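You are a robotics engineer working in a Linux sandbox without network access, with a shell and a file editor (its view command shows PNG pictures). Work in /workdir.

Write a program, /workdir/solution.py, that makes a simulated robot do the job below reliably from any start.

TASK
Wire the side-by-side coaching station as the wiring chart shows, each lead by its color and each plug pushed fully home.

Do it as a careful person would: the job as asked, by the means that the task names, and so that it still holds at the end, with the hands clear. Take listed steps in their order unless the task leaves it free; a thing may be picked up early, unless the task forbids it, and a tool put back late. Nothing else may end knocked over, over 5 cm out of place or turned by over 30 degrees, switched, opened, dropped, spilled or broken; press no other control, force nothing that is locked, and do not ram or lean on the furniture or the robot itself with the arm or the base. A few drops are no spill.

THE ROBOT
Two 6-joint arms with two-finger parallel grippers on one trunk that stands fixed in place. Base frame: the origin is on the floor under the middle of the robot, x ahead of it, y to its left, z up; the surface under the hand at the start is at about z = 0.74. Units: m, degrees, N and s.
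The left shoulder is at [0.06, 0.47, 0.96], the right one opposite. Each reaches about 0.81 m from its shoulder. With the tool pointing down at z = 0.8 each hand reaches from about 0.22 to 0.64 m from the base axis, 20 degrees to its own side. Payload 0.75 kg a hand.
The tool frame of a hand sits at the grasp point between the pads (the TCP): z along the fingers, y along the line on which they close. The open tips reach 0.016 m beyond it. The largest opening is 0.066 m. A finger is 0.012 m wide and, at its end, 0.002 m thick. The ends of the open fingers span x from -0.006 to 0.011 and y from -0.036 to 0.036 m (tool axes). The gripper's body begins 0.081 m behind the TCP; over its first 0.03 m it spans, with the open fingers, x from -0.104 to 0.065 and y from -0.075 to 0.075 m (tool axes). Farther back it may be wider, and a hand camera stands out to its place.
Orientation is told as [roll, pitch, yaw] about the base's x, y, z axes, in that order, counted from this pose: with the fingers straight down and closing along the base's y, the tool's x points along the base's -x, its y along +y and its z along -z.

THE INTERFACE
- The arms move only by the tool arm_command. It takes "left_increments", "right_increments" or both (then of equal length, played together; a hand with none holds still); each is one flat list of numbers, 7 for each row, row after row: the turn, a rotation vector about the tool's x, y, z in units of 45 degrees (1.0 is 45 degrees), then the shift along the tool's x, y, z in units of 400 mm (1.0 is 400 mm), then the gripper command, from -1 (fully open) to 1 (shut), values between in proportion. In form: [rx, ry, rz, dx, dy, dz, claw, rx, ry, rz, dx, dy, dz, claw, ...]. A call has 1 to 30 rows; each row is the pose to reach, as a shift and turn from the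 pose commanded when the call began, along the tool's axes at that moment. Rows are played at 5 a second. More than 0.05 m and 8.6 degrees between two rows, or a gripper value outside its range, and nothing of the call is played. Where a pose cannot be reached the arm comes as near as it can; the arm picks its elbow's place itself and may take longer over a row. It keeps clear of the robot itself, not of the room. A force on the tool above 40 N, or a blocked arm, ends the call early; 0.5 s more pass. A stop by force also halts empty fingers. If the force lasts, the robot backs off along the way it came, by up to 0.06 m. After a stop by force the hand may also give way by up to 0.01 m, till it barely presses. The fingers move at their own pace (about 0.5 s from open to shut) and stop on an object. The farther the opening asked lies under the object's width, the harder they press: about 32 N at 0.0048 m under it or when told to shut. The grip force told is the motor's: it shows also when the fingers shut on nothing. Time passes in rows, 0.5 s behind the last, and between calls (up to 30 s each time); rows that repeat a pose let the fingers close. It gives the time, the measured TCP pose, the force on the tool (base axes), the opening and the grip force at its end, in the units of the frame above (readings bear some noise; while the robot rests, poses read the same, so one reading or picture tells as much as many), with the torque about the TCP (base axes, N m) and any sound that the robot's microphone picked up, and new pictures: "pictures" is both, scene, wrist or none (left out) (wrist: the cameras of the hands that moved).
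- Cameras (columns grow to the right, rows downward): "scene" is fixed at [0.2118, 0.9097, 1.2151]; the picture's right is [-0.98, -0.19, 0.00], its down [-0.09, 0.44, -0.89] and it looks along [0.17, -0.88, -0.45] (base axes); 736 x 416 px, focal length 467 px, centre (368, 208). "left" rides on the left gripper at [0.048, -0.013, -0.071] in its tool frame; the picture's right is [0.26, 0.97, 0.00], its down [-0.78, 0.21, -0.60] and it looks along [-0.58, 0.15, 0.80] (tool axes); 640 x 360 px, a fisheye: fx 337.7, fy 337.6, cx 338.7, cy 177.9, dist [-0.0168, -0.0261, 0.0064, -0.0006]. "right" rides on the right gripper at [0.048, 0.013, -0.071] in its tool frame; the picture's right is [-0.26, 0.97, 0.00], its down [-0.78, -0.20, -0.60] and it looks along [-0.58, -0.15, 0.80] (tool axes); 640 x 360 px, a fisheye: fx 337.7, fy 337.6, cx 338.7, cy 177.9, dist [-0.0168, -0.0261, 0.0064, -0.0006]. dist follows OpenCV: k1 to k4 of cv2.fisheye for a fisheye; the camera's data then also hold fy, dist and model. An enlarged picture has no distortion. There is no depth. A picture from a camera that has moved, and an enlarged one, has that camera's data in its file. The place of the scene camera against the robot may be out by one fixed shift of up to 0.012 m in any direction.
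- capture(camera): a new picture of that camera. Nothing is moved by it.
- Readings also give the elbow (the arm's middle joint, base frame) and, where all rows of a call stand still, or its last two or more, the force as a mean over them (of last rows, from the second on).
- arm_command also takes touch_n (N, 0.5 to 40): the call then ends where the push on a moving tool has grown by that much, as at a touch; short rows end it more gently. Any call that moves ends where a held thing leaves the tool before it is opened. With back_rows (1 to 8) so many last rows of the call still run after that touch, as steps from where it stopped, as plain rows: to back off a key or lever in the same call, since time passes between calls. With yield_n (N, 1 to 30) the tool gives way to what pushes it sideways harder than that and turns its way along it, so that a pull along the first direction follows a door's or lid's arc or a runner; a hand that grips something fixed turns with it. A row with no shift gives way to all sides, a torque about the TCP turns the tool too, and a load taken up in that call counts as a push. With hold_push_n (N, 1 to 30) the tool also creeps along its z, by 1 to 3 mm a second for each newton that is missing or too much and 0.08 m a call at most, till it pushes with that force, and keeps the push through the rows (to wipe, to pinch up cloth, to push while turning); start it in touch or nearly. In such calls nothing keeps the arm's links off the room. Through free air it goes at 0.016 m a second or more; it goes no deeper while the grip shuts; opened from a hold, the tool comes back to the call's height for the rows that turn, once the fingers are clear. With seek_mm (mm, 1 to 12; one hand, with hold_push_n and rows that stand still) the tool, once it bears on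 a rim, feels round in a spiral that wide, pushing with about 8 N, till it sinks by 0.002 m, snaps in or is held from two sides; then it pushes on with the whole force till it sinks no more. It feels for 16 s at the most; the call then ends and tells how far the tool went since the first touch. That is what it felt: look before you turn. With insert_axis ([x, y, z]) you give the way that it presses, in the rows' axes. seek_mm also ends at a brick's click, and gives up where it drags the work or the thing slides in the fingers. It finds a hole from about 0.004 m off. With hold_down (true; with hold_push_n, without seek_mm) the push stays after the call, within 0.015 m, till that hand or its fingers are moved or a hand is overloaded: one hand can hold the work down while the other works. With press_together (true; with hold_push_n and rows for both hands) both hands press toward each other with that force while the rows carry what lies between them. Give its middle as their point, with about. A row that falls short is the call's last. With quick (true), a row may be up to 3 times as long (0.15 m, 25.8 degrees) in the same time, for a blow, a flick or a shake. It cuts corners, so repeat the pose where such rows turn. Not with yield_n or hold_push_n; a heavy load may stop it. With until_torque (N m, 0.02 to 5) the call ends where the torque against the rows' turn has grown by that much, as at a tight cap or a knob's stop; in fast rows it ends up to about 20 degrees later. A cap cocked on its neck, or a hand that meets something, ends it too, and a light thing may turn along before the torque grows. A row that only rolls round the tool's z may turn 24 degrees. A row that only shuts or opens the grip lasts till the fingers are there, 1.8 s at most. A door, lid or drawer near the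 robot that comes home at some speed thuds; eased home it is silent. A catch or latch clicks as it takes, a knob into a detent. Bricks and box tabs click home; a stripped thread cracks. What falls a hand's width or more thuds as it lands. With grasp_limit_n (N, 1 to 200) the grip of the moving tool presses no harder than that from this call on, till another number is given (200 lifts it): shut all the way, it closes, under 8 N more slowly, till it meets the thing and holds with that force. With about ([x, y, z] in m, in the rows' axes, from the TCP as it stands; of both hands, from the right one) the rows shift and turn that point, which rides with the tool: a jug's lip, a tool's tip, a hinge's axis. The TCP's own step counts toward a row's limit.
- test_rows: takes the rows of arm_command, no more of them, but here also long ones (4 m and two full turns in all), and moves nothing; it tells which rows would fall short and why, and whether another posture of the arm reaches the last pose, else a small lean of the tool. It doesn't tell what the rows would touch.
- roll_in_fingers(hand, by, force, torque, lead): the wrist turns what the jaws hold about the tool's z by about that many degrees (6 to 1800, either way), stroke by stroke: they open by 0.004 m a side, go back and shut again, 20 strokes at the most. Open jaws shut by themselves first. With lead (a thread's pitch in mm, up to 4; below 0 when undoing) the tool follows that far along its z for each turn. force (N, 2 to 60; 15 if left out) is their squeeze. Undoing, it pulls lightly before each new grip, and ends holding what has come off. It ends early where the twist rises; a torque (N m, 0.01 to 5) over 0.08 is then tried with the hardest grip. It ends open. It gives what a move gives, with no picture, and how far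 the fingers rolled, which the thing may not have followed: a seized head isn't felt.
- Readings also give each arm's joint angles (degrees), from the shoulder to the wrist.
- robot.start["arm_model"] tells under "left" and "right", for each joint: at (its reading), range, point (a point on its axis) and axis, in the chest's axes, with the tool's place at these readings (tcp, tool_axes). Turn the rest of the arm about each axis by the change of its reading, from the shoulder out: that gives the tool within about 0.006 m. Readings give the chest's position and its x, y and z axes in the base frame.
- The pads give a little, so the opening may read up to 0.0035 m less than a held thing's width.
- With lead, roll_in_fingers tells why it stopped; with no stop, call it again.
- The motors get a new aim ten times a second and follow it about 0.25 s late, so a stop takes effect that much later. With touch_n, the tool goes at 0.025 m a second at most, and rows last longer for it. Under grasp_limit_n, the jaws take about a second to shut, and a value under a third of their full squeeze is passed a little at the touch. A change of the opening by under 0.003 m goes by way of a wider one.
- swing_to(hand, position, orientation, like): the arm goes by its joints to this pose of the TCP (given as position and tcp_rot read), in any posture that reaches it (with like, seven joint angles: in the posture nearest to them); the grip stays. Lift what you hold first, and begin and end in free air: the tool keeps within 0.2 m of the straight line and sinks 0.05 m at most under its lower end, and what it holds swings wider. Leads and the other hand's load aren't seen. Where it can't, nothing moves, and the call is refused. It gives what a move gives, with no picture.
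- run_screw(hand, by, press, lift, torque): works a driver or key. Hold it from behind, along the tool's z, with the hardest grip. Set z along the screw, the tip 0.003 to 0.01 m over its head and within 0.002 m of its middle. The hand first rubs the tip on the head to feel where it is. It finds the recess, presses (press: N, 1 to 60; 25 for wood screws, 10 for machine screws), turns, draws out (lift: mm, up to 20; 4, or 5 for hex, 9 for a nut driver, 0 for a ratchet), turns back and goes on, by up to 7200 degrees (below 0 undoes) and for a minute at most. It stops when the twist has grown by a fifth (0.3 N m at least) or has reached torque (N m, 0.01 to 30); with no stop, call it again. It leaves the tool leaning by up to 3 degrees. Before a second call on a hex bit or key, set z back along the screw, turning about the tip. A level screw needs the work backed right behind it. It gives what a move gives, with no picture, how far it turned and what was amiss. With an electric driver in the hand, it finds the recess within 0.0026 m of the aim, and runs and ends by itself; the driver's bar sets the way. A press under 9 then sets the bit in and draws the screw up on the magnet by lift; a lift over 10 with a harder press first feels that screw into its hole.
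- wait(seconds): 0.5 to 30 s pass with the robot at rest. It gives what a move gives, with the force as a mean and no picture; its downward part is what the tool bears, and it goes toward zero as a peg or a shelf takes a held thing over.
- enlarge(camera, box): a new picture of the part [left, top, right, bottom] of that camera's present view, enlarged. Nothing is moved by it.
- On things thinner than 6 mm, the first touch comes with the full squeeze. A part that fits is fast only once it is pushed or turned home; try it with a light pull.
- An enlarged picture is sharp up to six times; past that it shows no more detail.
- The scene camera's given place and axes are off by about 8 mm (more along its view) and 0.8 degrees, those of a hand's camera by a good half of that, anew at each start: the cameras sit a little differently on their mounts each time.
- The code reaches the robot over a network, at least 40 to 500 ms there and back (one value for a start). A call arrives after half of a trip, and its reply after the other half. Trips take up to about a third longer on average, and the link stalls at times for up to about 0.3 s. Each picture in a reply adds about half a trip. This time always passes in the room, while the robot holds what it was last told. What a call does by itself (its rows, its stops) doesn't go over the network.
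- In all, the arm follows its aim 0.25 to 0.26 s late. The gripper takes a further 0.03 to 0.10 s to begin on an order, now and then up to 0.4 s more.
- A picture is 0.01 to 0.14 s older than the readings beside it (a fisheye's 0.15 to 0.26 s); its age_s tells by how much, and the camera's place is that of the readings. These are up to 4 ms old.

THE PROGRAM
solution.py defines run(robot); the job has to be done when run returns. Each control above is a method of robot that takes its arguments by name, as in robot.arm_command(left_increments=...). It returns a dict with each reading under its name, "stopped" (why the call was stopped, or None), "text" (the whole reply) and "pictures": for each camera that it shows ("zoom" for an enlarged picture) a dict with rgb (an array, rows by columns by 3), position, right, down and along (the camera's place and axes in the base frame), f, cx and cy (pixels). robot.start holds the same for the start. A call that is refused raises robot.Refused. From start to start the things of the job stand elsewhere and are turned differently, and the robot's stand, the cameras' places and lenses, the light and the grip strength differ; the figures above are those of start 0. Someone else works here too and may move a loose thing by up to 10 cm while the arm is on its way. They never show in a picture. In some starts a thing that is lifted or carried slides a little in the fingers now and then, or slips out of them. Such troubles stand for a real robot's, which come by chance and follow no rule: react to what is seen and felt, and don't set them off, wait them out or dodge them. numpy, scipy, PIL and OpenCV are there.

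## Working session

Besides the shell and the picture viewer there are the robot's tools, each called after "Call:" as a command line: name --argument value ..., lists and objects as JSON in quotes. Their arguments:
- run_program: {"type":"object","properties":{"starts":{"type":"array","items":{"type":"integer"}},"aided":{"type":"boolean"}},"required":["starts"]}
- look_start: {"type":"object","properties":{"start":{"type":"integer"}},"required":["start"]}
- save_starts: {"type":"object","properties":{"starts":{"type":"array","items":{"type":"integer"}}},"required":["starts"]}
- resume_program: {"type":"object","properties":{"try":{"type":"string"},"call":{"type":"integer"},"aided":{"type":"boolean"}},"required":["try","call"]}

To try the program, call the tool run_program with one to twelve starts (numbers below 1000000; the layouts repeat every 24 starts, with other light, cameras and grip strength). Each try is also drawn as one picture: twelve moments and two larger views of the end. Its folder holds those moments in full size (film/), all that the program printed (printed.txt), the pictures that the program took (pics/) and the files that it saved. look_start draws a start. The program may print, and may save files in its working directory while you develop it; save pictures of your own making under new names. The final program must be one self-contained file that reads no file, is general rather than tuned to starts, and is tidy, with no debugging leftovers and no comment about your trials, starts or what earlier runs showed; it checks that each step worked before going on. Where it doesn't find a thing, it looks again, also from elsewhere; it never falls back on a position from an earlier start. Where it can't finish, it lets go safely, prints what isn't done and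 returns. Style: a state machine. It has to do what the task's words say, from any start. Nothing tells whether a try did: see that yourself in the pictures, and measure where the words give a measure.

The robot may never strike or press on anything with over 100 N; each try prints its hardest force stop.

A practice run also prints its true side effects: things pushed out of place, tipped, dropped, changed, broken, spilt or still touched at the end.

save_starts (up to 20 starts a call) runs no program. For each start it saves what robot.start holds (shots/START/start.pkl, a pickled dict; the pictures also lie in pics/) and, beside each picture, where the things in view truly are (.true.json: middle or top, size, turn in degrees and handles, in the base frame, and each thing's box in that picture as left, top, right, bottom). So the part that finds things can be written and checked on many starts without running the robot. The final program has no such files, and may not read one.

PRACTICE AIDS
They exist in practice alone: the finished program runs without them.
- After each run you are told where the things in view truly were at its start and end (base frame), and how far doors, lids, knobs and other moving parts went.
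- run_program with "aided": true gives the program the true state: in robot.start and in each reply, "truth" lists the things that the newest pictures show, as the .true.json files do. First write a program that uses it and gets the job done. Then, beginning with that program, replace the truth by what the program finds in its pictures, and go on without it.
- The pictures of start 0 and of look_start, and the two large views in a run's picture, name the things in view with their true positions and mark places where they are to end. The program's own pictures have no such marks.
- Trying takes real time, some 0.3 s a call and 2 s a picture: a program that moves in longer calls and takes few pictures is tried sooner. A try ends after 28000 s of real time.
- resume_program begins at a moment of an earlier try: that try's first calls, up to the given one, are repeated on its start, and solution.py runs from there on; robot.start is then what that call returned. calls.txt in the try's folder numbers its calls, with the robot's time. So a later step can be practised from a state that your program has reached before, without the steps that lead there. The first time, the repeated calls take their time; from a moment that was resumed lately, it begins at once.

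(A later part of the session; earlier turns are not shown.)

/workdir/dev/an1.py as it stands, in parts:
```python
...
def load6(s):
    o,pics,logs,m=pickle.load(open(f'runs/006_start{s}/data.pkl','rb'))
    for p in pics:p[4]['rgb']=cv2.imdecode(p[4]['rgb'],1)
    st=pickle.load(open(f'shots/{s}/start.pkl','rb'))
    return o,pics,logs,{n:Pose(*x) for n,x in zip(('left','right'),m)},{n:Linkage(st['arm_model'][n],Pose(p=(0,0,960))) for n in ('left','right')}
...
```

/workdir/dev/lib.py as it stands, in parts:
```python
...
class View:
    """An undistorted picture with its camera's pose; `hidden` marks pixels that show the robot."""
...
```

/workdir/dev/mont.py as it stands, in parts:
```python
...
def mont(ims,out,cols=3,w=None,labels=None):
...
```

View /workdir/v/a.png

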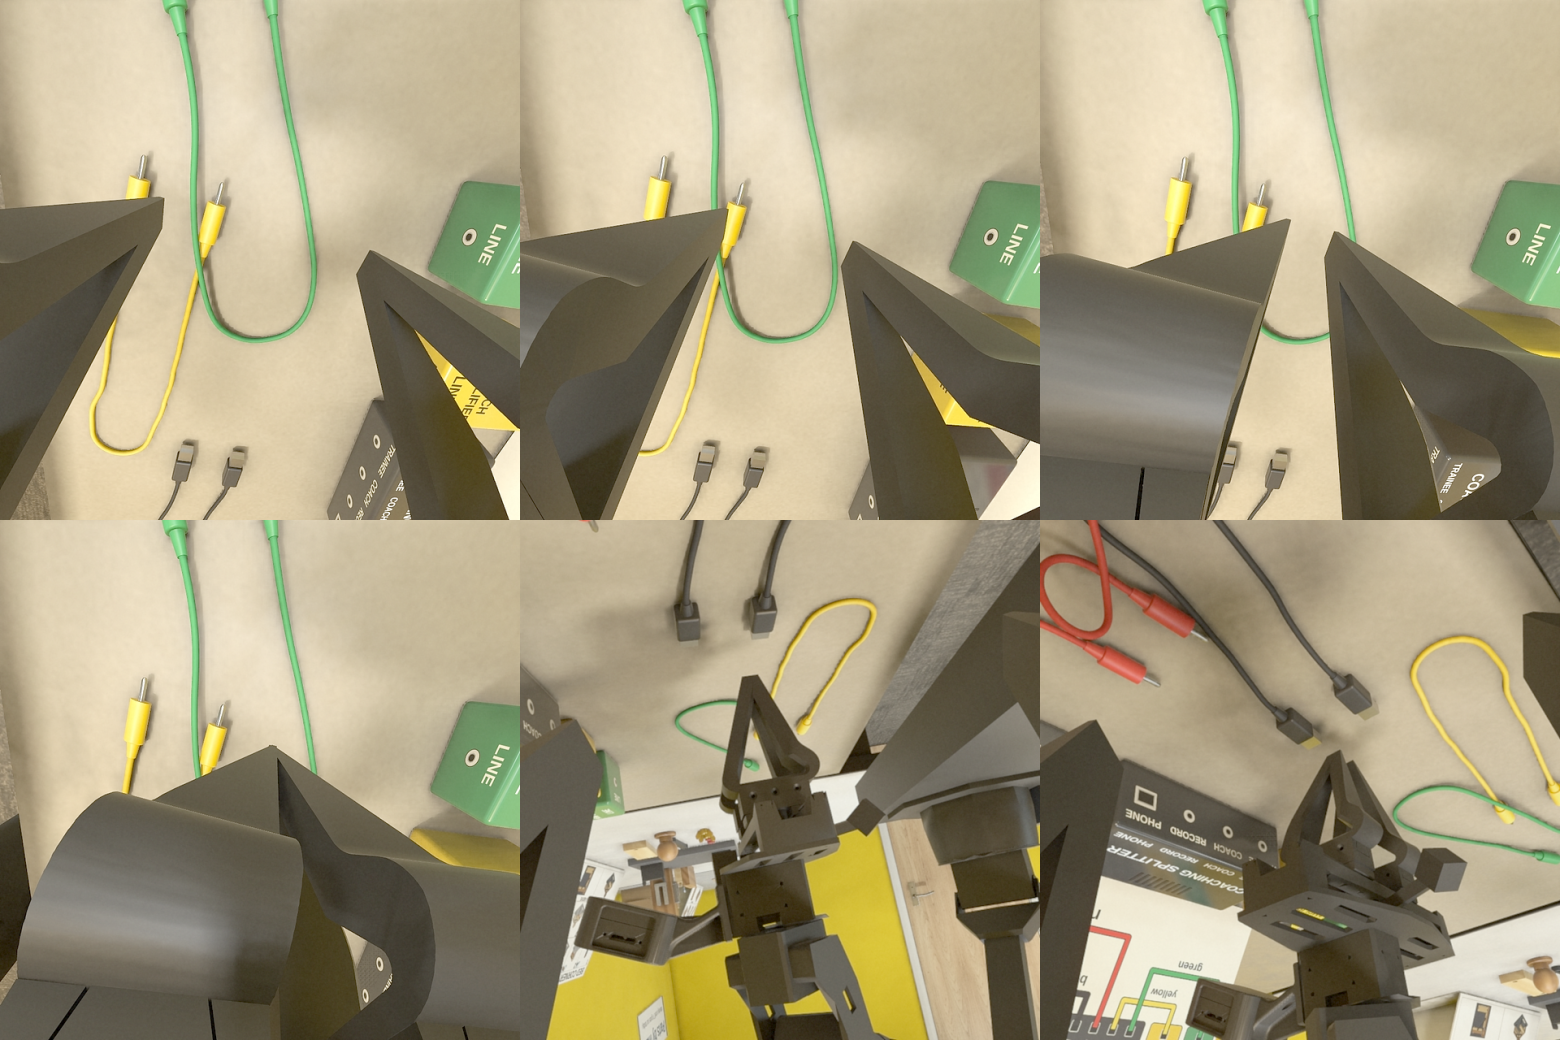

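```bash
cd /workdir && ls && cat dev/build.sh && wc -l src/*.py dev/*.py && cat src/00_head.py src/10_models.py
```

```text
dev
pics
runs
shots
solution.py
src
start0
v
#!/bin/bash
# usage: build.sh [extra files]   -> solution.py ; lib.py for offline use
cd /workdir; cat src/[0-9]*.py > dev/lib.py; cat dev/lib.py "$@" > solution.py
   90 src/00_head.py
   60 src/10_models.py
  185 src/20_view.py
   68 src/30_station.py
   50 src/50_kin.py
   18 dev/an1.py
   20 dev/base0.py
   40 dev/exp1.py
   32 dev/fing.py
   22 dev/fing2.py
   28 dev/kin0.py
  453 dev/lib.py
   15 dev/mont.py
   21 dev/ortho.py
   18 dev/ortho2.py
   28 dev/ortho3.py
   13 dev/scene.py
   64 dev/sfm.py
   42 dev/stat.py
   15 dev/util.py
 1282 total
"""Wires the side-by-side coaching station.

Lengths are in mm and angles in radians. The station's frame has its origin on the table under the
devices' common front face: x points into the sockets, y to the left and z up.
"""
from dataclasses import dataclass, field
from functools import cached_property
from itertools import product

import cv2
import numpy as np
from scipy import ndimage
from scipy.spatial.transform import Rotation

DEG = np.pi / 180
X, Y, Z = np.eye(3)


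# ---------------------------------------------------------------- geometry

def unit(v):
    return v / np.maximum(np.linalg.norm(v, axis=-1, keepdims=True), 1e-12)


def turn(rotvec):
    return Rotation.from_rotvec(rotvec).as_matrix()


def rotvec(matrix):
    return Rotation.from_matrix(matrix).as_rotvec()


def wrap(angle):
    return (angle + np.pi) % (2 * np.pi) - np.pi


def grid(xs, ys, zs):
    return np.array(list(product(xs, ys, zs)), float)


class Pose:
    """A rigid transform: pose(points) maps points, a @ b chains two."""

    def __init__(self, R=np.eye(3), p=(0, 0, 0)):
        self.R, self.p = np.array(R, float), np.array(p, float)

    def __call__(self, points):
        return np.asarray(points) @ self.R.T + self.p

    def __matmul__(self, other):
        return Pose(self.R @ other.R, self(other.p))

    @property
    def inv(self):
        return Pose(self.R.T, -self.p @ self.R)

    @property
    def heading(self):
        return np.arctan2(self.R[1, 0], self.R[0, 0])

    def shifted(self, shift):
        return Pose(self.R, self.p + shift)

    def moved(self, step):
        """This pose after a step (turn, shift) along its own axes."""
        return self @ Pose(turn(step[:3]), step[3:])

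    def step_to(self, other):
        return np.r_[rotvec(self.R.T @ other.R), (other.p - self.p) @ self.R]


def spread(turns, shifts):
    """Standard deviations of a step, from degrees and millimetres."""
    return np.r_[np.broadcast_to(turns, 3) * DEG, np.broadcast_to(shifts, 3)]


def rounded_box(low, high, radius=0.0):
    """Points whose convex hull is a box with rounded edges."""
    low, high = np.array(low, float), np.array(high, float)
    signs = grid(*[(-1, 1)] * 3)[:, None]
    bulge = unit(grid(*[(0, 0.45, 1)] * 3)[1:]) if radius else np.zeros((1, 3))
    return ((low + high) / 2 + signs * ((high - low) / 2 - radius + radius * bulge)).reshape(-1, 3)


def lathe(*rings):
    """Points on rings (x, radius) round the x axis."""
    a = np.linspace(0, 2 * np.pi, 36, endpoint=False)
    return np.vstack([np.c_[np.full_like(a, x), r * np.cos(a), r * np.sin(a)] for x, r in rings])


# ---------------------------------------------------------------- what the things look like

@dataclass
class Part:
    """A convex piece of one colour."""
    colour: str
    points: np.ndarray

    def at(self, pose):
        return Part(self.colour, pose(self.points))


@dataclass
class Socket:
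    y: float
    width: float
    height: float
    face: float = 0.25  # brightness of the face round it, as a share of its rim's

    @property
    def centre(self):
        return np.array([0.0, self.y, SOCKET_HEIGHT])


def device(colour, right, left, depth=80.0, rise=0.0):
    points = rounded_box((0, right, 0), (depth, left, DEVICE_HEIGHT), 3.0)
    if rise:
        points[:, 2] += (points[:, 2] > DEVICE_HEIGHT / 2) * (4.0 + rise * points[:, 0] / depth)
    return Part(colour, points)


DEVICE_HEIGHT = 56.0
SOCKET_HEIGHT = 26.0
DEVICES = [device("green", 327.5, 391.5), device("yellow", 234, 298), device("black", 45, 204),
           device("black", -128, 17, 116, 33), device("red", -247, -158), device("white", -400.5, -275.5)]
SOCKETS = {
    "trainee amplifier LINE": Socket(359.5, 4.4, 4.4),
    "coach amplifier LINE": Socket(266.0, 4.4, 4.4),
    "splitter TRAINEE": Socket(183.0, 4.4, 4.4),
    "splitter COACH": Socket(144.0, 4.4, 4.4),
    "splitter RECORD": Socket(105.0, 4.4, 4.4),
    "splitter PHONE": Socket(66.0, 12.6, 8.9),
    "console AUDIO": Socket(-21.5, 12.6, 8.9),
    "console NET": Socket(-89.5, 12.6, 8.9),
    "recorder INPUT": Socket(-181.5, 4.4, 4.4),
    "recorder USB": Socket(-223.5, 12.9, 5.4),
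    "hub USB": Socket(-298.0, 12.9, 5.4, 1.0),
    "hub VOICE": Socket(-338.0, 12.6, 8.9, 1.0),
    "hub DATA": Socket(-378.0, 12.6, 8.9, 1.0),
}

# Cross-sections of a finger in the tool's axes: z, least x, greatest x, thickness.
FINGER = [(16.0, -1.0, 9.0, 1.6), (-40.0, -12.0, 22.0, 23.0)]


def fingers(gap):
    half = np.vstack([grid((x0, x1), (gap / 2, gap / 2 + thick), (z,)) for z, x0, x1, thick in FINGER])
    return [Part("black", half * (1, side, 1)) for side in (-1, 1)]
```

```bash
cd /workdir && cat src/20_view.py src/30_station.py src/50_kin.py
```

```text
# ---------------------------------------------------------------- pictures

# The mix of red, green and blue that is high on each colour once the table is made grey.
COLOUR_MIX = {"green": (-1, 1, 0), "red": (1, -1, 0), "yellow": (0.3, 0.5, -0.8), "blue": (-0.6, 0, 0.6),
              "black": (-0.4, -0.4, 0), "white": (0, 0.3, 0.7), "metal": (0, 0.4, 0.6)}


def ramp(value, low, high):
    return np.clip((value - low) / (high - low), 0, 1)


def sample(image, uv, outside=0.0):
    """The image's values at pixel places of any array shape."""
    flat = np.asarray(uv, np.float32).reshape(-1, 2) - 0.5
    rows = np.resize(flat, (len(flat) // 1024 + 1, 1024, 2))
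    values = cv2.remap(image, rows, None, cv2.INTER_LINEAR, borderValue=(outside,) * 4)
    return values.reshape(-1, *image.shape[2:])[:len(flat)].reshape(uv.shape[:-1] + image.shape[2:])


def colour_map(image, colour):
    """How much (0 to 1) each pixel of an image, in which the table reads 1, is of that colour."""
    r, g, b = np.moveaxis(np.log(image + 0.05), -1, 0)
    if colour == "green":
        return ramp(g - r, 0.2, 0.5) * ramp(g - b, -0.15, 0.05)
    if colour == "red":
        return ramp(r - g, 0.3, 0.6)
    if colour == "yellow":
        return ramp(g - b, 0.4, 0.8) * ramp(abs(r - g - 0.1), 0.45, 0.3)
    if colour == "blue":
        return ramp(b - r, 0.6, 1.0) * ramp(b - g, 0.1, 0.3)
    plain = ramp(abs(r - g + 0.05), 0.45, 0.25)
    if colour == "black":
        return ramp(r, -0.35, -0.75) * plain
    return ramp(b, 0.15, 0.4) * ramp(g, -0.1, 0.1) * plain


class View:
    """An undistorted picture with its camera's pose; `hidden` marks pixels that show the robot."""

    def __init__(self, picture, pose):
        self.rgb, self.pose, self.f = picture["rgb"], pose, picture["f"]
        self.centre = np.array([picture["cx"], picture["cy"]])
        self.hidden = np.zeros(self.rgb.shape[:2], np.uint8)

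    @cached_property
    def image(self):
        """The picture divided by the table's colour."""
        image = self.rgb.astype(np.float32)
        pixels = image[::4, ::4].reshape(-1, 3) + 1
        red, blue = pixels[:, 0] / pixels[:, 1], pixels[:, 2] / pixels[:, 1]
        beige = (red > 1.07) & (red < 1.45) & (blue > 0.5) & (blue < 0.9) & (pixels[:, 1] > 60)
        table = np.median(pixels[beige], axis=0) if beige.sum() > 200 else np.float32([165, 140, 100])
        return image / table

    def project(self, points):
        local = self.pose.inv(points)
        return local[..., :2] / np.maximum(local[..., 2:], 1.0) * self.f + self.centre

    def pixels_per_mm(self, points):
        return self.f / np.maximum(self.pose.inv(points)[..., 2], 1.0)

    def shows(self, points):
        return sample(self.hidden, self.project(points), 255) == 0

    def hull(self, points):
        """Indices of the points that form the convex outline, and their pixel places."""
        uv = self.project(points)
        order = cv2.convexHull(uv.astype(np.float32), returnPoints=False).ravel()
        return order, uv[order]

    def hide(self, parts, margin):
        """Marks what the parts cover, and `margin` mm round it."""
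        for part in parts:
            if self.pose.inv(part.points)[:, 2].max() > 1.0:
                corners = np.int32(np.clip(self.hull(part.points)[1], -30000, 30000))
                width = 2 * margin * self.pixels_per_mm(part.points).min()
                cv2.fillConvexPoly(self.hidden, corners, 255)
                cv2.polylines(self.hidden, [corners], True, 255, int(np.clip(width, 1, 200)))

    def outline(self, parts, spacing):
        """For each part, its visible outline: points, and outward normals in the picture."""
        hulls = [self.hull(part.points) for part in parts]
        sides = [unit(np.roll(uv, -1, axis=0) - uv)[:, ::-1] * (1, -1) for _, uv in hulls]
        for i, (part, (order, _)) in enumerate(zip(parts, hulls)):
            corners = part.points[np.r_[order, order[0]]]
            if self.pose.inv(corners)[:, 2].min() < 5.0:
                continue
            scale = self.pixels_per_mm(corners.mean(axis=0))
            run = np.r_[0, np.cumsum(np.linalg.norm(np.diff(self.project(corners), axis=0), axis=1))]
            marks = np.arange(0.5 * spacing * scale, run[-1], spacing * scale)
            points = np.stack([np.interp(marks, run, corners[:, k]) for k in range(3)], axis=1)
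            normals = sides[i][np.searchsorted(run, marks) - 1]
            keep = self.shows(points)
            for j, (_, uv) in enumerate(hulls):
                if j != i:
                    beyond = self.project(points) @ sides[j].T - np.sum(uv * sides[j], axis=1)
                    keep &= beyond.max(axis=1) > 0.3 * scale
            if keep.any():
                yield part.colour, points[keep], normals[keep]

    def planes(self, uv, normals):
        """The planes through the camera that show as lines through uv with these normals."""
        tilt = -np.sum((uv - self.centre) * normals, axis=1) / self.f
        across = unit(np.c_[normals, tilt]) @ self.pose.R.T
        return np.c_[across, across @ self.pose.p]

    def edge_clues(self, parts, spacing, reach):
        """Rows (point, plane, weight): each outline point lies in the plane of the edge found by it."""
        clues = [np.zeros((0, 8))]
        for colour, points, normals in self.outline(parts, spacing):
            span = max(reach * self.pixels_per_mm(points).mean(), 2.5)
            step = max(0.5, span / 20)
            offsets = np.arange(-np.ceil(span / step) - 4, np.ceil(span / step) + 5) * step
            uv = self.project(points)
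            lines = uv[:, None] + offsets[:, None] * normals[:, None]
            beside = normals[:, None, ::-1] * (1, -1)
            strips = np.mean([sample(self.image, lines + k * beside) for k in (-2, -1, 0, 1, 2)], axis=0)
            slope = -ndimage.gaussian_filter1d(strips @ COLOUR_MIX[colour], 1.5, axis=1, order=1)
            if colour == "metal":
                slope = abs(slope)
            slope *= 1 - ndimage.maximum_filter1d(sample(self.hidden, lines, 255), 9, axis=1) / 255
            slope /= strips.mean(axis=(1, 2))[:, None] + 0.2
            crest = (slope >= np.roll(slope, 1, 1)) & (slope > np.roll(slope, -1, 1)) & (abs(offsets) <= span)
            score = np.sqrt(np.maximum(slope, 0)) * crest * np.exp(-0.7 * (offsets / span) ** 2)
            rows, best = np.arange(len(uv)), np.clip(score.argmax(axis=1), 1, len(offsets) - 2)
            before, peak, after = (slope[rows, best + k] for k in (-1, 0, 1))
            found = offsets[best] + step * 0.5 * (after - before) / np.maximum(2 * peak - before - after, 1e-6)
            weight = ramp(peak, 0.005, 0.025) * crest[rows, best]
            found = np.where(weight > 0, found, 0)
            clues.append(np.c_[points, self.planes(uv + found[:, None] * normals, normals), weight])
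        return np.vstack(clues)


def misfit(clues):
    return np.sum(clues[:, :3] * clues[:, 3:6], axis=1) - clues[:, 6]


def solve_pose(clues, pose, prior, sigma, noise):
    """Moves a thing, whose points the clues give at `pose`, onto their planes: (pose, covariance)."""
    local, across = pose.inv(clues[:, :3]), clues[:, 3:6]
    for loose in (4, 2, 1, 1, 1):
        miss = np.sum(pose(local) * across, axis=1) - clues[:, 6]
        weight = clues[:, 7] / (1 + (miss / (2 * noise * loose)) ** 2) ** 2 / (3 * noise) ** 2
        slopes = np.c_[np.cross(local, across @ pose.R), across @ pose.R]
        covariance = np.linalg.inv(slopes.T * weight @ slopes + np.diag(sigma ** -2))
        pose = pose.moved(covariance @ (pose.step_to(prior) / sigma ** 2 - slopes.T @ (weight * miss)))
    return pose, covariance


def search_pose(views, parts, pose, sigma, depths, spacing, tries=3000):
    """Random search for the pose with each part's colour inside its outline and not outside it."""
    probes = []
    for view in views:
        for colour, points, normals in view.outline([part.at(pose) for part in parts], spacing):
            if colour != "metal":
                out = view.planes(view.project(points), normals)[:, :3]
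                pairs = [np.vstack([points + side * d * out for d in depths]) for side in (-1, 1)]
                likeness = np.where(view.hidden > 0, np.nan, colour_map(view.image, colour))
                probes.append((view, likeness.astype(np.float32), pose.inv(np.array(pairs))))

    def scores(steps):
        turns, total = np.swapaxes(turn(steps[:, :3]), 1, 2), np.zeros(len(steps))
        for view, likeness, pairs in probes:
            inner, outer = (sample(likeness, view.project(pose(p @ turns + steps[:, None, 3:])), np.nan) for p in pairs)
            total += np.nansum(inner - outer, axis=1)
        return total

    random = np.random.default_rng(0)
    steps = random.normal(size=(tries, 6)) * sigma
    for shrink in (0.4, 0.3, 0.2, 0.12, 0.07, 0.04):
        best = steps[np.argsort(-scores(steps))[:12]]
        steps = np.vstack([best, np.repeat(best, 30, axis=0) + random.normal(size=(360, 6)) * sigma * shrink])
    return pose.moved(steps[scores(steps).argmax()])


def fit_pose(views, parts, pose, prior, sigma, reaches, spacing):
    """Fits a thing's outline to the edges in the views: (pose, covariance, share of outline found)."""
    for reach in reaches:
        placed = [part.at(pose) for part in parts]
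        clues = np.vstack([view.edge_clues(placed, spacing, reach) for view in views])
        pose, covariance = solve_pose(clues, pose, prior, sigma, reach / 6)
    found = np.sum(np.minimum(2 * clues[:, 7], 1) * (abs(misfit(clues)) < reach / 2))
    return pose, covariance, found / max(len(clues), 10)


# ---------------------------------------------------------------- finding the station

def socket_pattern(socket, step):
    """A socket seen from the front: dark hole, grey bevel, pale rim, thin dark line, face."""
    half = np.array([socket.width, socket.height]) / 2
    y, z = np.meshgrid(*(np.arange(-n, n + 1) * step for n in np.ceil((half + 4.5) / step)))
    if socket.width == socket.height:
        out = np.hypot(y, z) - half[0]
    else:
        out = np.maximum(abs(y) - half[0], abs(z) - half[1])
    shades = np.interp(out, (-0.2, 0.2, 0.6, 1.0, 2.7, 3.05, 3.4), (0.1, 0.65, 0.65, 1, 1, socket.face / 2, socket.face))
    return cv2.GaussianBlur(shades.astype(np.float32), (0, 0), 1.0)


def peak_of(scores):
    """The highest score and its place, in cells (column, row) from the middle."""
    inner = scores[1:-1, 1:-1]
    row, column = np.add(np.unravel_index(inner.argmax(), inner.shape), 1)
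    trios = np.array([scores[row, column - 1:column + 2], scores[row - 1:row + 2, column]])
    fine = 0.5 * (trios[:, 2] - trios[:, 0]) / np.maximum(2 * trios[:, 1] - trios[:, 0] - trios[:, 2], 1e-6)
    return scores[row, column], (column, row) + np.clip(fine, -1, 1) - (np.array(scores.shape[::-1]) - 1) / 2


def find_socket(view, socket, reach):
    """Where on the front face the view shows this socket, or None if it is not seen empty."""
    step = 0.2
    pattern = socket_pattern(socket, step)
    cells = np.array(pattern.shape[::-1]) // 2 + int(reach / step) + 2
    y, z = np.meshgrid(*(np.arange(-n, n + 1) * step for n in cells))
    patch = sample(view.image, view.project(socket.centre + y[..., None] * Y + z[..., None] * Z)).min(axis=2)
    score, (dy, dz) = peak_of(cv2.matchTemplate(patch, pattern, cv2.TM_CCOEFF_NORMED))
    place = socket.centre + step * (dy * Y + dz * Z)
    rim = grid((0,), (-0.5, 0.5), (-0.5, 0.5)) * (0, socket.width + 4, socket.height + 4)
    return place if score > 0.78 and view.shows(place + rim).all() else None


def socket_clues(view, reach):
    clues = [np.zeros((0, 8))]
    for socket in SOCKETS.values():
        place = find_socket(view, socket, reach) if view.shows(socket.centre) else None
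        if place is not None:
            planes = view.planes(view.project([place, place]), np.eye(2))
            clues.append(np.c_[[socket.centre] * 2, planes, (40, 40)])
    return np.vstack(clues)


def locate_view(view, focus, doubt):
    """Corrects the view's pose, which is off by about `doubt` mm at `focus`, against the devices.

    Returns the covariance of the station's step about `focus`, or None if the devices were not found.
    """
    guess, frame = view.pose, Pose(p=focus)
    sigma = spread(min(0.6 + 0.25 * doubt, 3.5), doubt)
    if doubt > 3:
        found = search_pose([view], [part.at(frame.inv) for part in DEVICES], frame, sigma, (3, 9), 12)
        view.pose = frame @ found.inv @ guess
    for reach in (5, 3.5, 2, 1.2, 0.8):
        edges, sockets = view.edge_clues(DEVICES, 3, reach), socket_clues(view, 1.5 * reach)
        prior = view.pose @ guess.inv @ frame
        found, covariance = solve_pose(np.vstack([edges, sockets]), frame, prior, sigma, reach / 5)
        view.pose = frame @ found.inv @ view.pose
    matched = np.sum((edges[:, 7] > 0.3) & (abs(misfit(edges)) < 0.5))
    if np.sum(abs(misfit(sockets)) < 0.5) >= 2 and matched > max(0.3 * len(edges), 20):
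        return covariance
    view.pose = guess
    return None


# ---------------------------------------------------------------- the arms

TOOL_DOWN = np.diag([-1.0, 1.0, -1.0])


def tool_axes(heading, lean, roll=0.0):
    """The hand from above, its camera behind, the fingertips leaning ahead along `heading`."""
    return turn(heading * Z) @ turn(roll * X) @ turn(-lean * Y) @ TOOL_DOWN


def camera_pose(picture):
    axes = np.array([picture["right"], picture["down"], picture["along"]]).T
    return Pose(turn(rotvec(axes)), 1000 * np.array(picture["position"]))


class Linkage:
    """The six moving joints of an arm, in the base frame."""

    def __init__(self, model, chest):
        self.used = np.flatnonzero(np.linalg.norm(model["axis"], axis=1) > 0.5)
        self.axes = unit(np.array(model["axis"])[self.used]) @ chest.R.T
        self.points = chest(1000 * np.array(model["point"])[self.used])
        self.rest = np.radians(model["at"])[self.used]
        self.limits = np.radians(model["range"])[self.used]
        self.tool = chest @ Pose(turn(rotvec(np.array(model["tool_axes"]).T)), 1000 * np.array(model["tcp"]))

    def forward(self, q):
        """The tool's pose, the joints' points, and the tool's turn and shift per turn of each joint."""
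        link, axes, points = Pose(), [], []
        for axis, point, R in zip(self.axes, self.points, turn(self.axes * (q - self.rest)[:, None])):
            axes.append(link.R @ axis)
            points.append(link(point))
            link = link @ Pose(R, point - R @ point)
        tool, points = link @ self.tool, np.array(points)
        return tool, points, np.c_[axes, np.cross(axes, tool.p - points)].T

    def inverse(self, pose, q):
        """The joint angles near q that give the pose, and by how many mm they miss it."""
        lever = np.array([200, 200, 200, 1, 1, 1])
        for _ in range(25):
            tool, _, jacobian = self.forward(q)
            miss = lever * np.r_[rotvec(pose.R @ tool.R.T), pose.p - tool.p]
            if np.linalg.norm(miss) < 0.005:
                break
            slopes = lever[:, None] * jacobian
            step = np.linalg.solve(slopes.T @ slopes + 25 * np.eye(6), slopes.T @ miss)
            q = q + step / max(1, abs(step).max() / 0.5)
        return q, np.linalg.norm(miss)
```

```bash
cd /workdir && cat dev/util.py dev/exp1.py dev/an1.py dev/mont.py
```

```text
import sys;sys.path.insert(0,'/workdir/dev')
from lib import *
import lib,pickle,glob,json,time
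from mont import mont
np.set_printoptions(precision=2,suppress=True,linewidth=200)
def loadpic(f):
    j=json.load(open(f[:-4]+'.json'));j['rgb']=cv2.imread(f)[:,:,::-1].copy();return j
def campose(j): return Pose(Rotation.from_matrix(np.array([j['right'],j['down'],j['along']]).T).as_matrix(),np.array(j['position'])*1000)
MOUNT={'left':Pose(Rotation.from_matrix(np.array([[.256,.967,0],[-.775,.206,-.597],[-.577,.153,.802]]).T).as_matrix(),(48,-13,-71)),
 'right':Pose(Rotation.from_matrix(np.array([[-.256,.967,0],[-.775,-.206,-.597],[-.577,-.153,.802]]).T).as_matrix(),(48,13,-71))}
def draw(v,parts,im=None,col=(255,0,255),spacing=1,gamma=1):
    if im is None: im=(255*(v.rgb[:,:,::-1]/255)**gamma).astype('u1').copy()
    for c,p,n in v.outline(parts,spacing):
        for u in v.project(p): cv2.circle(im,tuple(np.int32((u-.5)*16)),10,col,-1,cv2.LINE_AA,4)
    return im
import pickle
class A0:
    def __init__(s,robot,n):
        s.r=robot;s.n=n;s.last=robot.start;s.aim=s.meas();s.g=66
        s.L=Linkage(robot.start['arm_model'][n],Pose(p=(0,0,960)));s.mount=s.aim.inv@camera_pose(robot.start['pictures'][n]);s.log=[]
    def meas(s): return Pose(Rotation.from_euler('xyz',s.last[s.n+'_tcp_rot'],degrees=True).as_matrix()@TOOL_DOWN,1000*np.array(s.last[s.n+'_position']))
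    def q(s): return np.radians(s.last[s.n+'_joint angles'])[s.L.used]
    def go(s,T=None,g=None,step=45,hold=0,tag='',**kw):
        T=T or s.aim;s.g=s.g if g is None else g;d=s.aim.step_to(T);n=int(max(1,np.ceil(np.linalg.norm(d[3:])/step),np.ceil(np.linalg.norm(d[:3])/8/DEG)));rows=[]
        for i in list(range(1,n+1))+[n]*hold: rows+=[*(d[:3]/45/DEG*i/n),*(d[3:]/400*i/n),1-s.g/33]
        s.last=s.r.arm_command(**{s.n+'_increments':[float(x) for x in rows]},**kw);s.aim=T
        if s.last['stopped']: s.aim=s.meas();print(s.n,tag,s.last['stopped'][:100])
        s.log.append((tag,T.R,T.p,s.meas().R,s.meas().p,s.q(),s.last[s.n+'_force'],s.last['t'],s.last['text']))
def run(robot):
    c=robot.start['pictures']['scene'];v=View(c,camera_pose(c))
    S=search_pose([v],DEVICES,Pose(p=(520,20,740)),spread((.3,.3,7),(60,60,3)),(6,20),20,6000)
    S=search_pose([v],DEVICES,S,spread((.5,.5,2),(12,20,5)),(4,10),12,1000);o=np.r_[S.p[:2],740]
    arms=[A0(robot,'left'),A0(robot,'right')];pics=[];rng=np.random.default_rng(0)
    def shot(a,tag,box=(150,0,530,340)):
        p=robot.enlarge(camera=a.n,box=list(box))['pictures']['zoom'];pics.append((a.n,tag,a.q(),a.last[a.n+'_finger_gap'],p))
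    park=lambda s:Pose(tool_axes(0,0),(330,s*400,980))
    for a,s in zip(arms,(1,-1)): a.go(park(s))
    for a,s in zip(arms,(1,-1)):
        a.go(Pose(tool_axes(-s*90*DEG,-15*DEG),(o[0]-130,s*350,860)),hold=1)
        for g in (66,40,14,0): a.go(g=g,hold=3);shot(a,'finger',(120,20,560,300))
        a.go(a.aim.shifted(60*Z),g=66)
        for yt,az,el,D in [(380,0,50,300),(250,0,40,300),(120,-10,45,300),(0,-30,45,300),(-100,-60,20,320),(-100,-45,50,330),(-300,-65,20,400),(-300,-50,42,480),(0,-60,22,320),(100,-60,45,300),(330,40,50,280),(250,60,55,250),(150,-15,35,400),(50,-15,35,440)]:
            tgt=np.array([o[0],s*yt,766.]);d=turn(s*az*DEG*Z)@turn(el*DEG*Y)@X
            R=tool_axes(s*(az-10)*DEG,(53-el)*DEG);a.go(Pose(R,tgt-D*d-R@a.mount.p),hold=1,tag='big');shot(a,'cal')
        for base,lean in (((o[0]-70,s*120,800),35),((o[0]-70,s*330,800),12)):
            T=Pose(tool_axes(0,lean*DEG),base);a.go(T.shifted(100*Z));a.go(T,tag='big');q0=a.L.inverse(T,a.q())[0]
            for k in (1.5,2,1.6,1.2,.8,.4,0,-.2,-.4,-.6,-.6,-.2,.2,.6,1,1.2,1.4):
                a.go(a.L.forward(q0+k*DEG*np.array([1,-1,1,1,1,1]))[0],tag='small')
        a.go(a.aim.shifted(100*Z));a.go(park(s))
    L,R=arms
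    L.go(Pose(tool_axes(0,0),(o[0]-130,100,800)),g=14)
    for az,el in ((90,15),(50,30)):
        d=turn(az*DEG*Z)@turn(el*DEG*Y)@X;Rr=tool_axes((az+10)*DEG,(53-el)*DEG);R.go(Pose(Rr,L.aim.p+50*Z-330*d-Rr@R.mount.p),hold=1);shot(R,'hand',(200,40,480,320))
    for p in pics:p[4]['rgb']=cv2.imencode('.png',p[4]['rgb'])[1]
    pickle.dump((o,pics,[a.log for a in arms],[(a.mount.R,a.mount.p) for a in arms]),open('data.pkl','wb'))
from util import *
def load6(s):
    o,pics,logs,m=pickle.load(open(f'runs/006_start{s}/data.pkl','rb'))
    for p in pics:p[4]['rgb']=cv2.imdecode(p[4]['rgb'],1)
    st=pickle.load(open(f'shots/{s}/start.pkl','rb'))
    return o,pics,logs,{n:Pose(*x) for n,x in zip(('left','right'),m)},{n:Linkage(st['arm_model'][n],Pose(p=(0,0,960))) for n in ('left','right')}
if __name__=='__main__':
  for s in (0,17,6):
    o,pics,logs,m,L=load6(s)
    for n,log in zip(L,logs):
        k=0
        for i,(tag,R,p,Rm,pm,q,F,t,text) in enumerate(log):
            qa=L[n].inverse(Pose(R,p),q)[0];qm=L[n].inverse(Pose(Rm,pm),q)[0]
            extra=[l for l in text.split('\n') if not l.startswith(('left','right','chest','t:'))]
            if extra and n=='left': print(s,n,i,p,pm-p,extra)
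            if s==0 and n=='left' and tag=='small' or (s==17 and n=='right' and tag=='small' and k<17): print((qa/DEG).round(1),((qa-qm)/DEG),(pm-p).round(1));k+=1
  o,pics,logs,m,L=load6(0)
  mont([(255*(p[4]['rgb'][:,:,::-1]/255)**.6).astype('u1') for p in pics if p[1]!='cal' and (p[0]=='left' or p[1]=='hand')],'v/a.png',3,520)
import sys,cv2,numpy as np
def mont(ims,out,cols=3,w=None,labels=None):
    ims=[cv2.imread(i) if isinstance(i,str) else i for i in ims]
    if w: ims=[cv2.resize(i,(w,int(i.shape[0]*w/i.shape[1])),interpolation=cv2.INTER_AREA if w<i.shape[1] else cv2.INTER_CUBIC) for i in ims]
    W=max(i.shape[1] for i in ims);rows=[]
    for r in range(0,len(ims),cols):
        H=max(i.shape[0] for i in ims[r:r+cols]);row=np.zeros((H,W*cols,3),np.uint8)
        for k,i in enumerate(ims[r:r+cols]):
            row[:i.shape[0],k*W:k*W+i.shape[1]]=i
            if labels: cv2.putText(row,str(labels[r+k]),(k*W+3,14),0,0.5,(255,0,255),1)
        rows.append(row)
    cv2.imwrite(out,np.vstack(rows))
if __name__=='__main__':
    out,cols,w=sys.argv[1],int(sys.argv[2]),int(sys.argv[3]);f=sys.argv[4:]
    mont(f,out,cols,w,[x.split('/')[-1][:-4] for x in f])
```

View /workdir/start0/pics/000_scene.png

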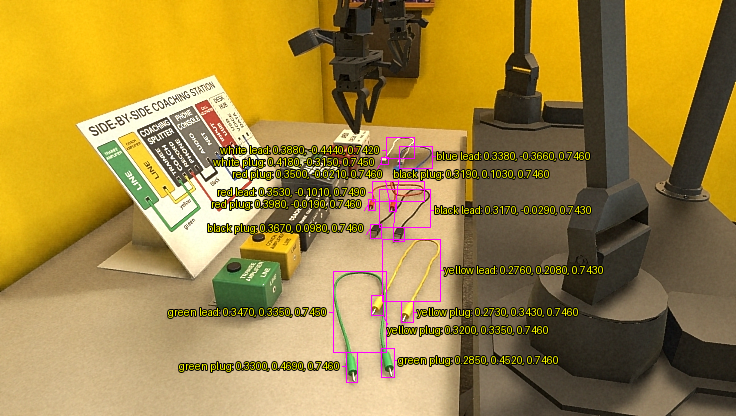

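```bash
cd /workdir && cat dev/fing.py dev/fing2.py && ls shots/0 shots/0/* runs && cat shots/0/*scene*.true.json | head -c 2500; ls pics | head
```

```text
from util import *
from scipy.optimize import least_squares
D=[]
for s in (0,17,21):
    fs=sorted(glob.glob(f'runs/005_start{s}/pics/*zoom.png'))
    for f,n in ((fs[0],'left'),(fs[8],'right')): D.append([View(loadpic(f),MOUNT[n]),Pose()])
for s in range(24):
    d=pickle.load(open(f'shots/{s}/start.pkl','rb'))
    for n in ('left','right'):
        c=d['pictures'][n];K=np.array([[c['f'],0,c['cx']-.5],[0,c['fy'],c['cy']-.5],[0,0,1]]);K2=np.array([[400,0,319.5],[0,400,199.5],[0,0,1.]])
        D.append([View(dict(rgb=cv2.fisheye.undistortImage(c['rgb'],K,c['dist'],Knew=K2,new_size=(640,420)),f=400,cx=320,cy=200),MOUNT[n]),Pose()])
sg=spread(1.5,3);x0=np.array(eval(open("dev/fx.txt").read()));lib.FINGER[:]=[tuple(x0[:4]),(-40,*x0[4:])]
for d in D: d[1]=search_pose([d[0]],fingers(66),Pose(),sg,(1,3),4,1500)

for it in range(4):
    C=[]
    for d in D:
        d[1],cov,q=fit_pose([d[0]],fingers(66),d[1],Pose(),sg,(2,1),1.5)
        c=d[0].edge_clues([p.at(d[1]) for p in fingers(66)],1.5,2 if it<2 else 1);c[:,:3]=d[1].inv(c[:,:3]);C.append(c[c[:,2]>-35])
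    def warp(P,x):
        t=(P[:,2]+40)/(x0[0]+40);f=lambda x,a,b:x[a]*t+x[b]*(1-t)
        u=(P[:,0]-f(x0,1,4))/(f(x0,2,5)-f(x0,1,4));w=(abs(P[:,1])-33)/f(x0,3,6)
        return np.c_[f(x,1,4)+u*(f(x,2,5)-f(x,1,4)),np.sign(P[:,1])*(33+w*f(x,3,6)),-40+t*(x[0]+40)]
    def res(x):
        r=[]
        for d,c in zip(D,C):
            c=c.copy();L=warp(c[:,:3],x);c[:,:3]=d[1](L);p,_=solve_pose(c,d[1],Pose(),sg,.3);c[:,:3]=p(L);r+=[misfit(c)*c[:,7],Pose().step_to(p)/sg*.1]
        return np.concatenate(r)
    r=least_squares(res,x0,loss='cauchy',f_scale=.15,diff_step=1e-3,max_nfev=8);x0=r.x;print(x0,np.median(abs(r.fun)))
    lib.FINGER[:]=[tuple(x0[:4]),(-40,*x0[4:])]
S=np.array([Pose().step_to(d[1]) for d in D]);S[:,:3]/=DEG;print(S[:8],S.mean(0),S.std(0))
mont([draw(d[0],[p.at(d[1]) for p in fingers(66)],gamma=.6) for d in D[:3]],'v/a.png',3)
from util import *
from scipy.optimize import least_squares
fs=sorted(glob.glob(f'runs/005_start0/pics/*zoom.png'))
VL=View(loadpic(fs[0]),MOUNT['left']);VR=View(loadpic(fs[8]),MOUNT['right'])
obs=[(0,-1,[(207,116),(202,184),(196,113),(0,128),(0,232),(0,570)]),(0,1,[(661,232),(631,286),(668,233),(900,345),(900,389),(729,717)]),
(1,-1,[(1135,240),(1167,298),(1127,241),(900,364),(900,428),(1080,717)]),(1,1,[(1651,112),(1652,187),(1665,109),(1800,117),(1800,166),(1800,427)])]
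def res(x):
    r=[]
    for h,s,P in obs:
        P=(np.array(P)-(900*h,0))*640/900+(0,130);T=Pose().moved(x[7+6*h:13+6*h]);v=(VL,VR)[h];pr=lambda a,t,z:v.project(T([a,s*(33+t),z]))
        A=[pr(x[2],0,x[0]),pr(x[1],0,x[0]),pr(x[2],x[3],x[0])];B=[pr(x[5],x[19],-40),pr(x[4],x[19],-40),pr(x[5],x[6],-40)]
        for k in range(3): r+=list(A[k]-P[k])
        for k,j in ((2,3),(0,4),(1,5)): d=unit(B[k]-A[k]);e=P[j]-A[k];r.append(d[0]*e[1]-d[1]*e[0])
    return np.r_[r,x[7:19]/np.tile(spread(2,3),2)*.5]
r=least_squares(res,np.r_[15,-4,6,1.6,-11,25,17.,np.zeros(13)]);print(r.x,abs(r.fun).max())
open('dev/fx.txt','w').write(str(r.x[:7].tolist()))
print(r.fun)
x=r.x
def fing(gap):
    half=np.vstack([grid(x[1:3],(gap/2,gap/2+x[3]),(x[0],)),grid(x[4:6],(gap/2+x[19],gap/2+x[6]),(-40,))]);return [Part('black',half*(1,s,1)) for s in (-1,1)]
T=Pose().moved(x[7:13]);c=VL.edge_clues([p.at(T) for p in fing(66)],4,2);print(misfit(c),c[:,7])
T2=search_pose([VL],fing(66),Pose(),spread(.3,3),(1,3),4,500);print(T2.p,T.p)
shots/0/start.pkl

runs:
002_start1
004_start0
005_start0
005_start17
005_start21
006_start0
006_start17
006_start21
006_start6
006_start8
006_start9

shots/0:
pics
start.pkl

shots/0/pics:
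000_left.json
000_left.png
000_left.true.json
000_right.json
000_right.png
000_right.true.json
000_scene.json
000_scene.png
000_scene.true.jsoncat: 'shots/0/*scene*.true.json': No such file or directory
```

```bash
cd /workdir && cat dev/fx.txt; echo; python dev/fing2.py 2>&1 | head -3; cat > dev/t1.py <<'E'
from an1 import *
o,pics,logs,m,L=load6(0)
F=[p for p in pics if p[1]=='finger' and p[0]=='left']
ims=[]
for p in (F[1],F[2]):
    v=View(p[4],m['left']);print(p[3],p[4]['f'],p[4]['cx'],p[4]['cy'])
    im=(255*np.clip(v.rgb[:,:,::-1]/160,0,1)**.6).astype('u1').copy()
    ims.append(im)
mont(ims,'v/a.png',2,800)
print(m['left'].R,m['left'].p)
E
python dev/t1.py
```

```text
[7.7094418322317795, 2.3161164872630193, 12.100624524495945, 1.3531595809398522, -27.248234189440954, 18.896043832309385, 40.92062944610795]
[  7.71   2.32  12.1    1.35 -27.25  18.9   40.92   0.11   0.02   0.05  -1.06   3.29   4.16  -0.04   0.03  -0.02   0.89   2.91  -3.9   12.55] 3.638677419260034
[ 1.11  0.76 -2.21  1.28  0.82  0.87 -1.33 -1.4   1.11  0.69 -1.39 -1.1  -3.64  1.1  -0.76 -2.84 -3.58  3.51 -0.83  0.08  0.87 -1.21 -1.54  0.94  0.01 -2.57  3.35  0.14  0.91  1.28  0.56 -0.91  0.86
  0.68 -0.3  -0.19  1.6   0.22  0.77 -0.18  0.55  0.69 -0.6   0.4  -0.32  0.15  0.49 -0.65]
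0.04 368.1 317.0 350.2
0.014 368.1 317.0 350.2
[[ 0.25 -0.78 -0.58]
 [ 0.97  0.21  0.15]
 [ 0.   -0.6   0.8 ]] [ 47.3  -11.66 -70.89]
```

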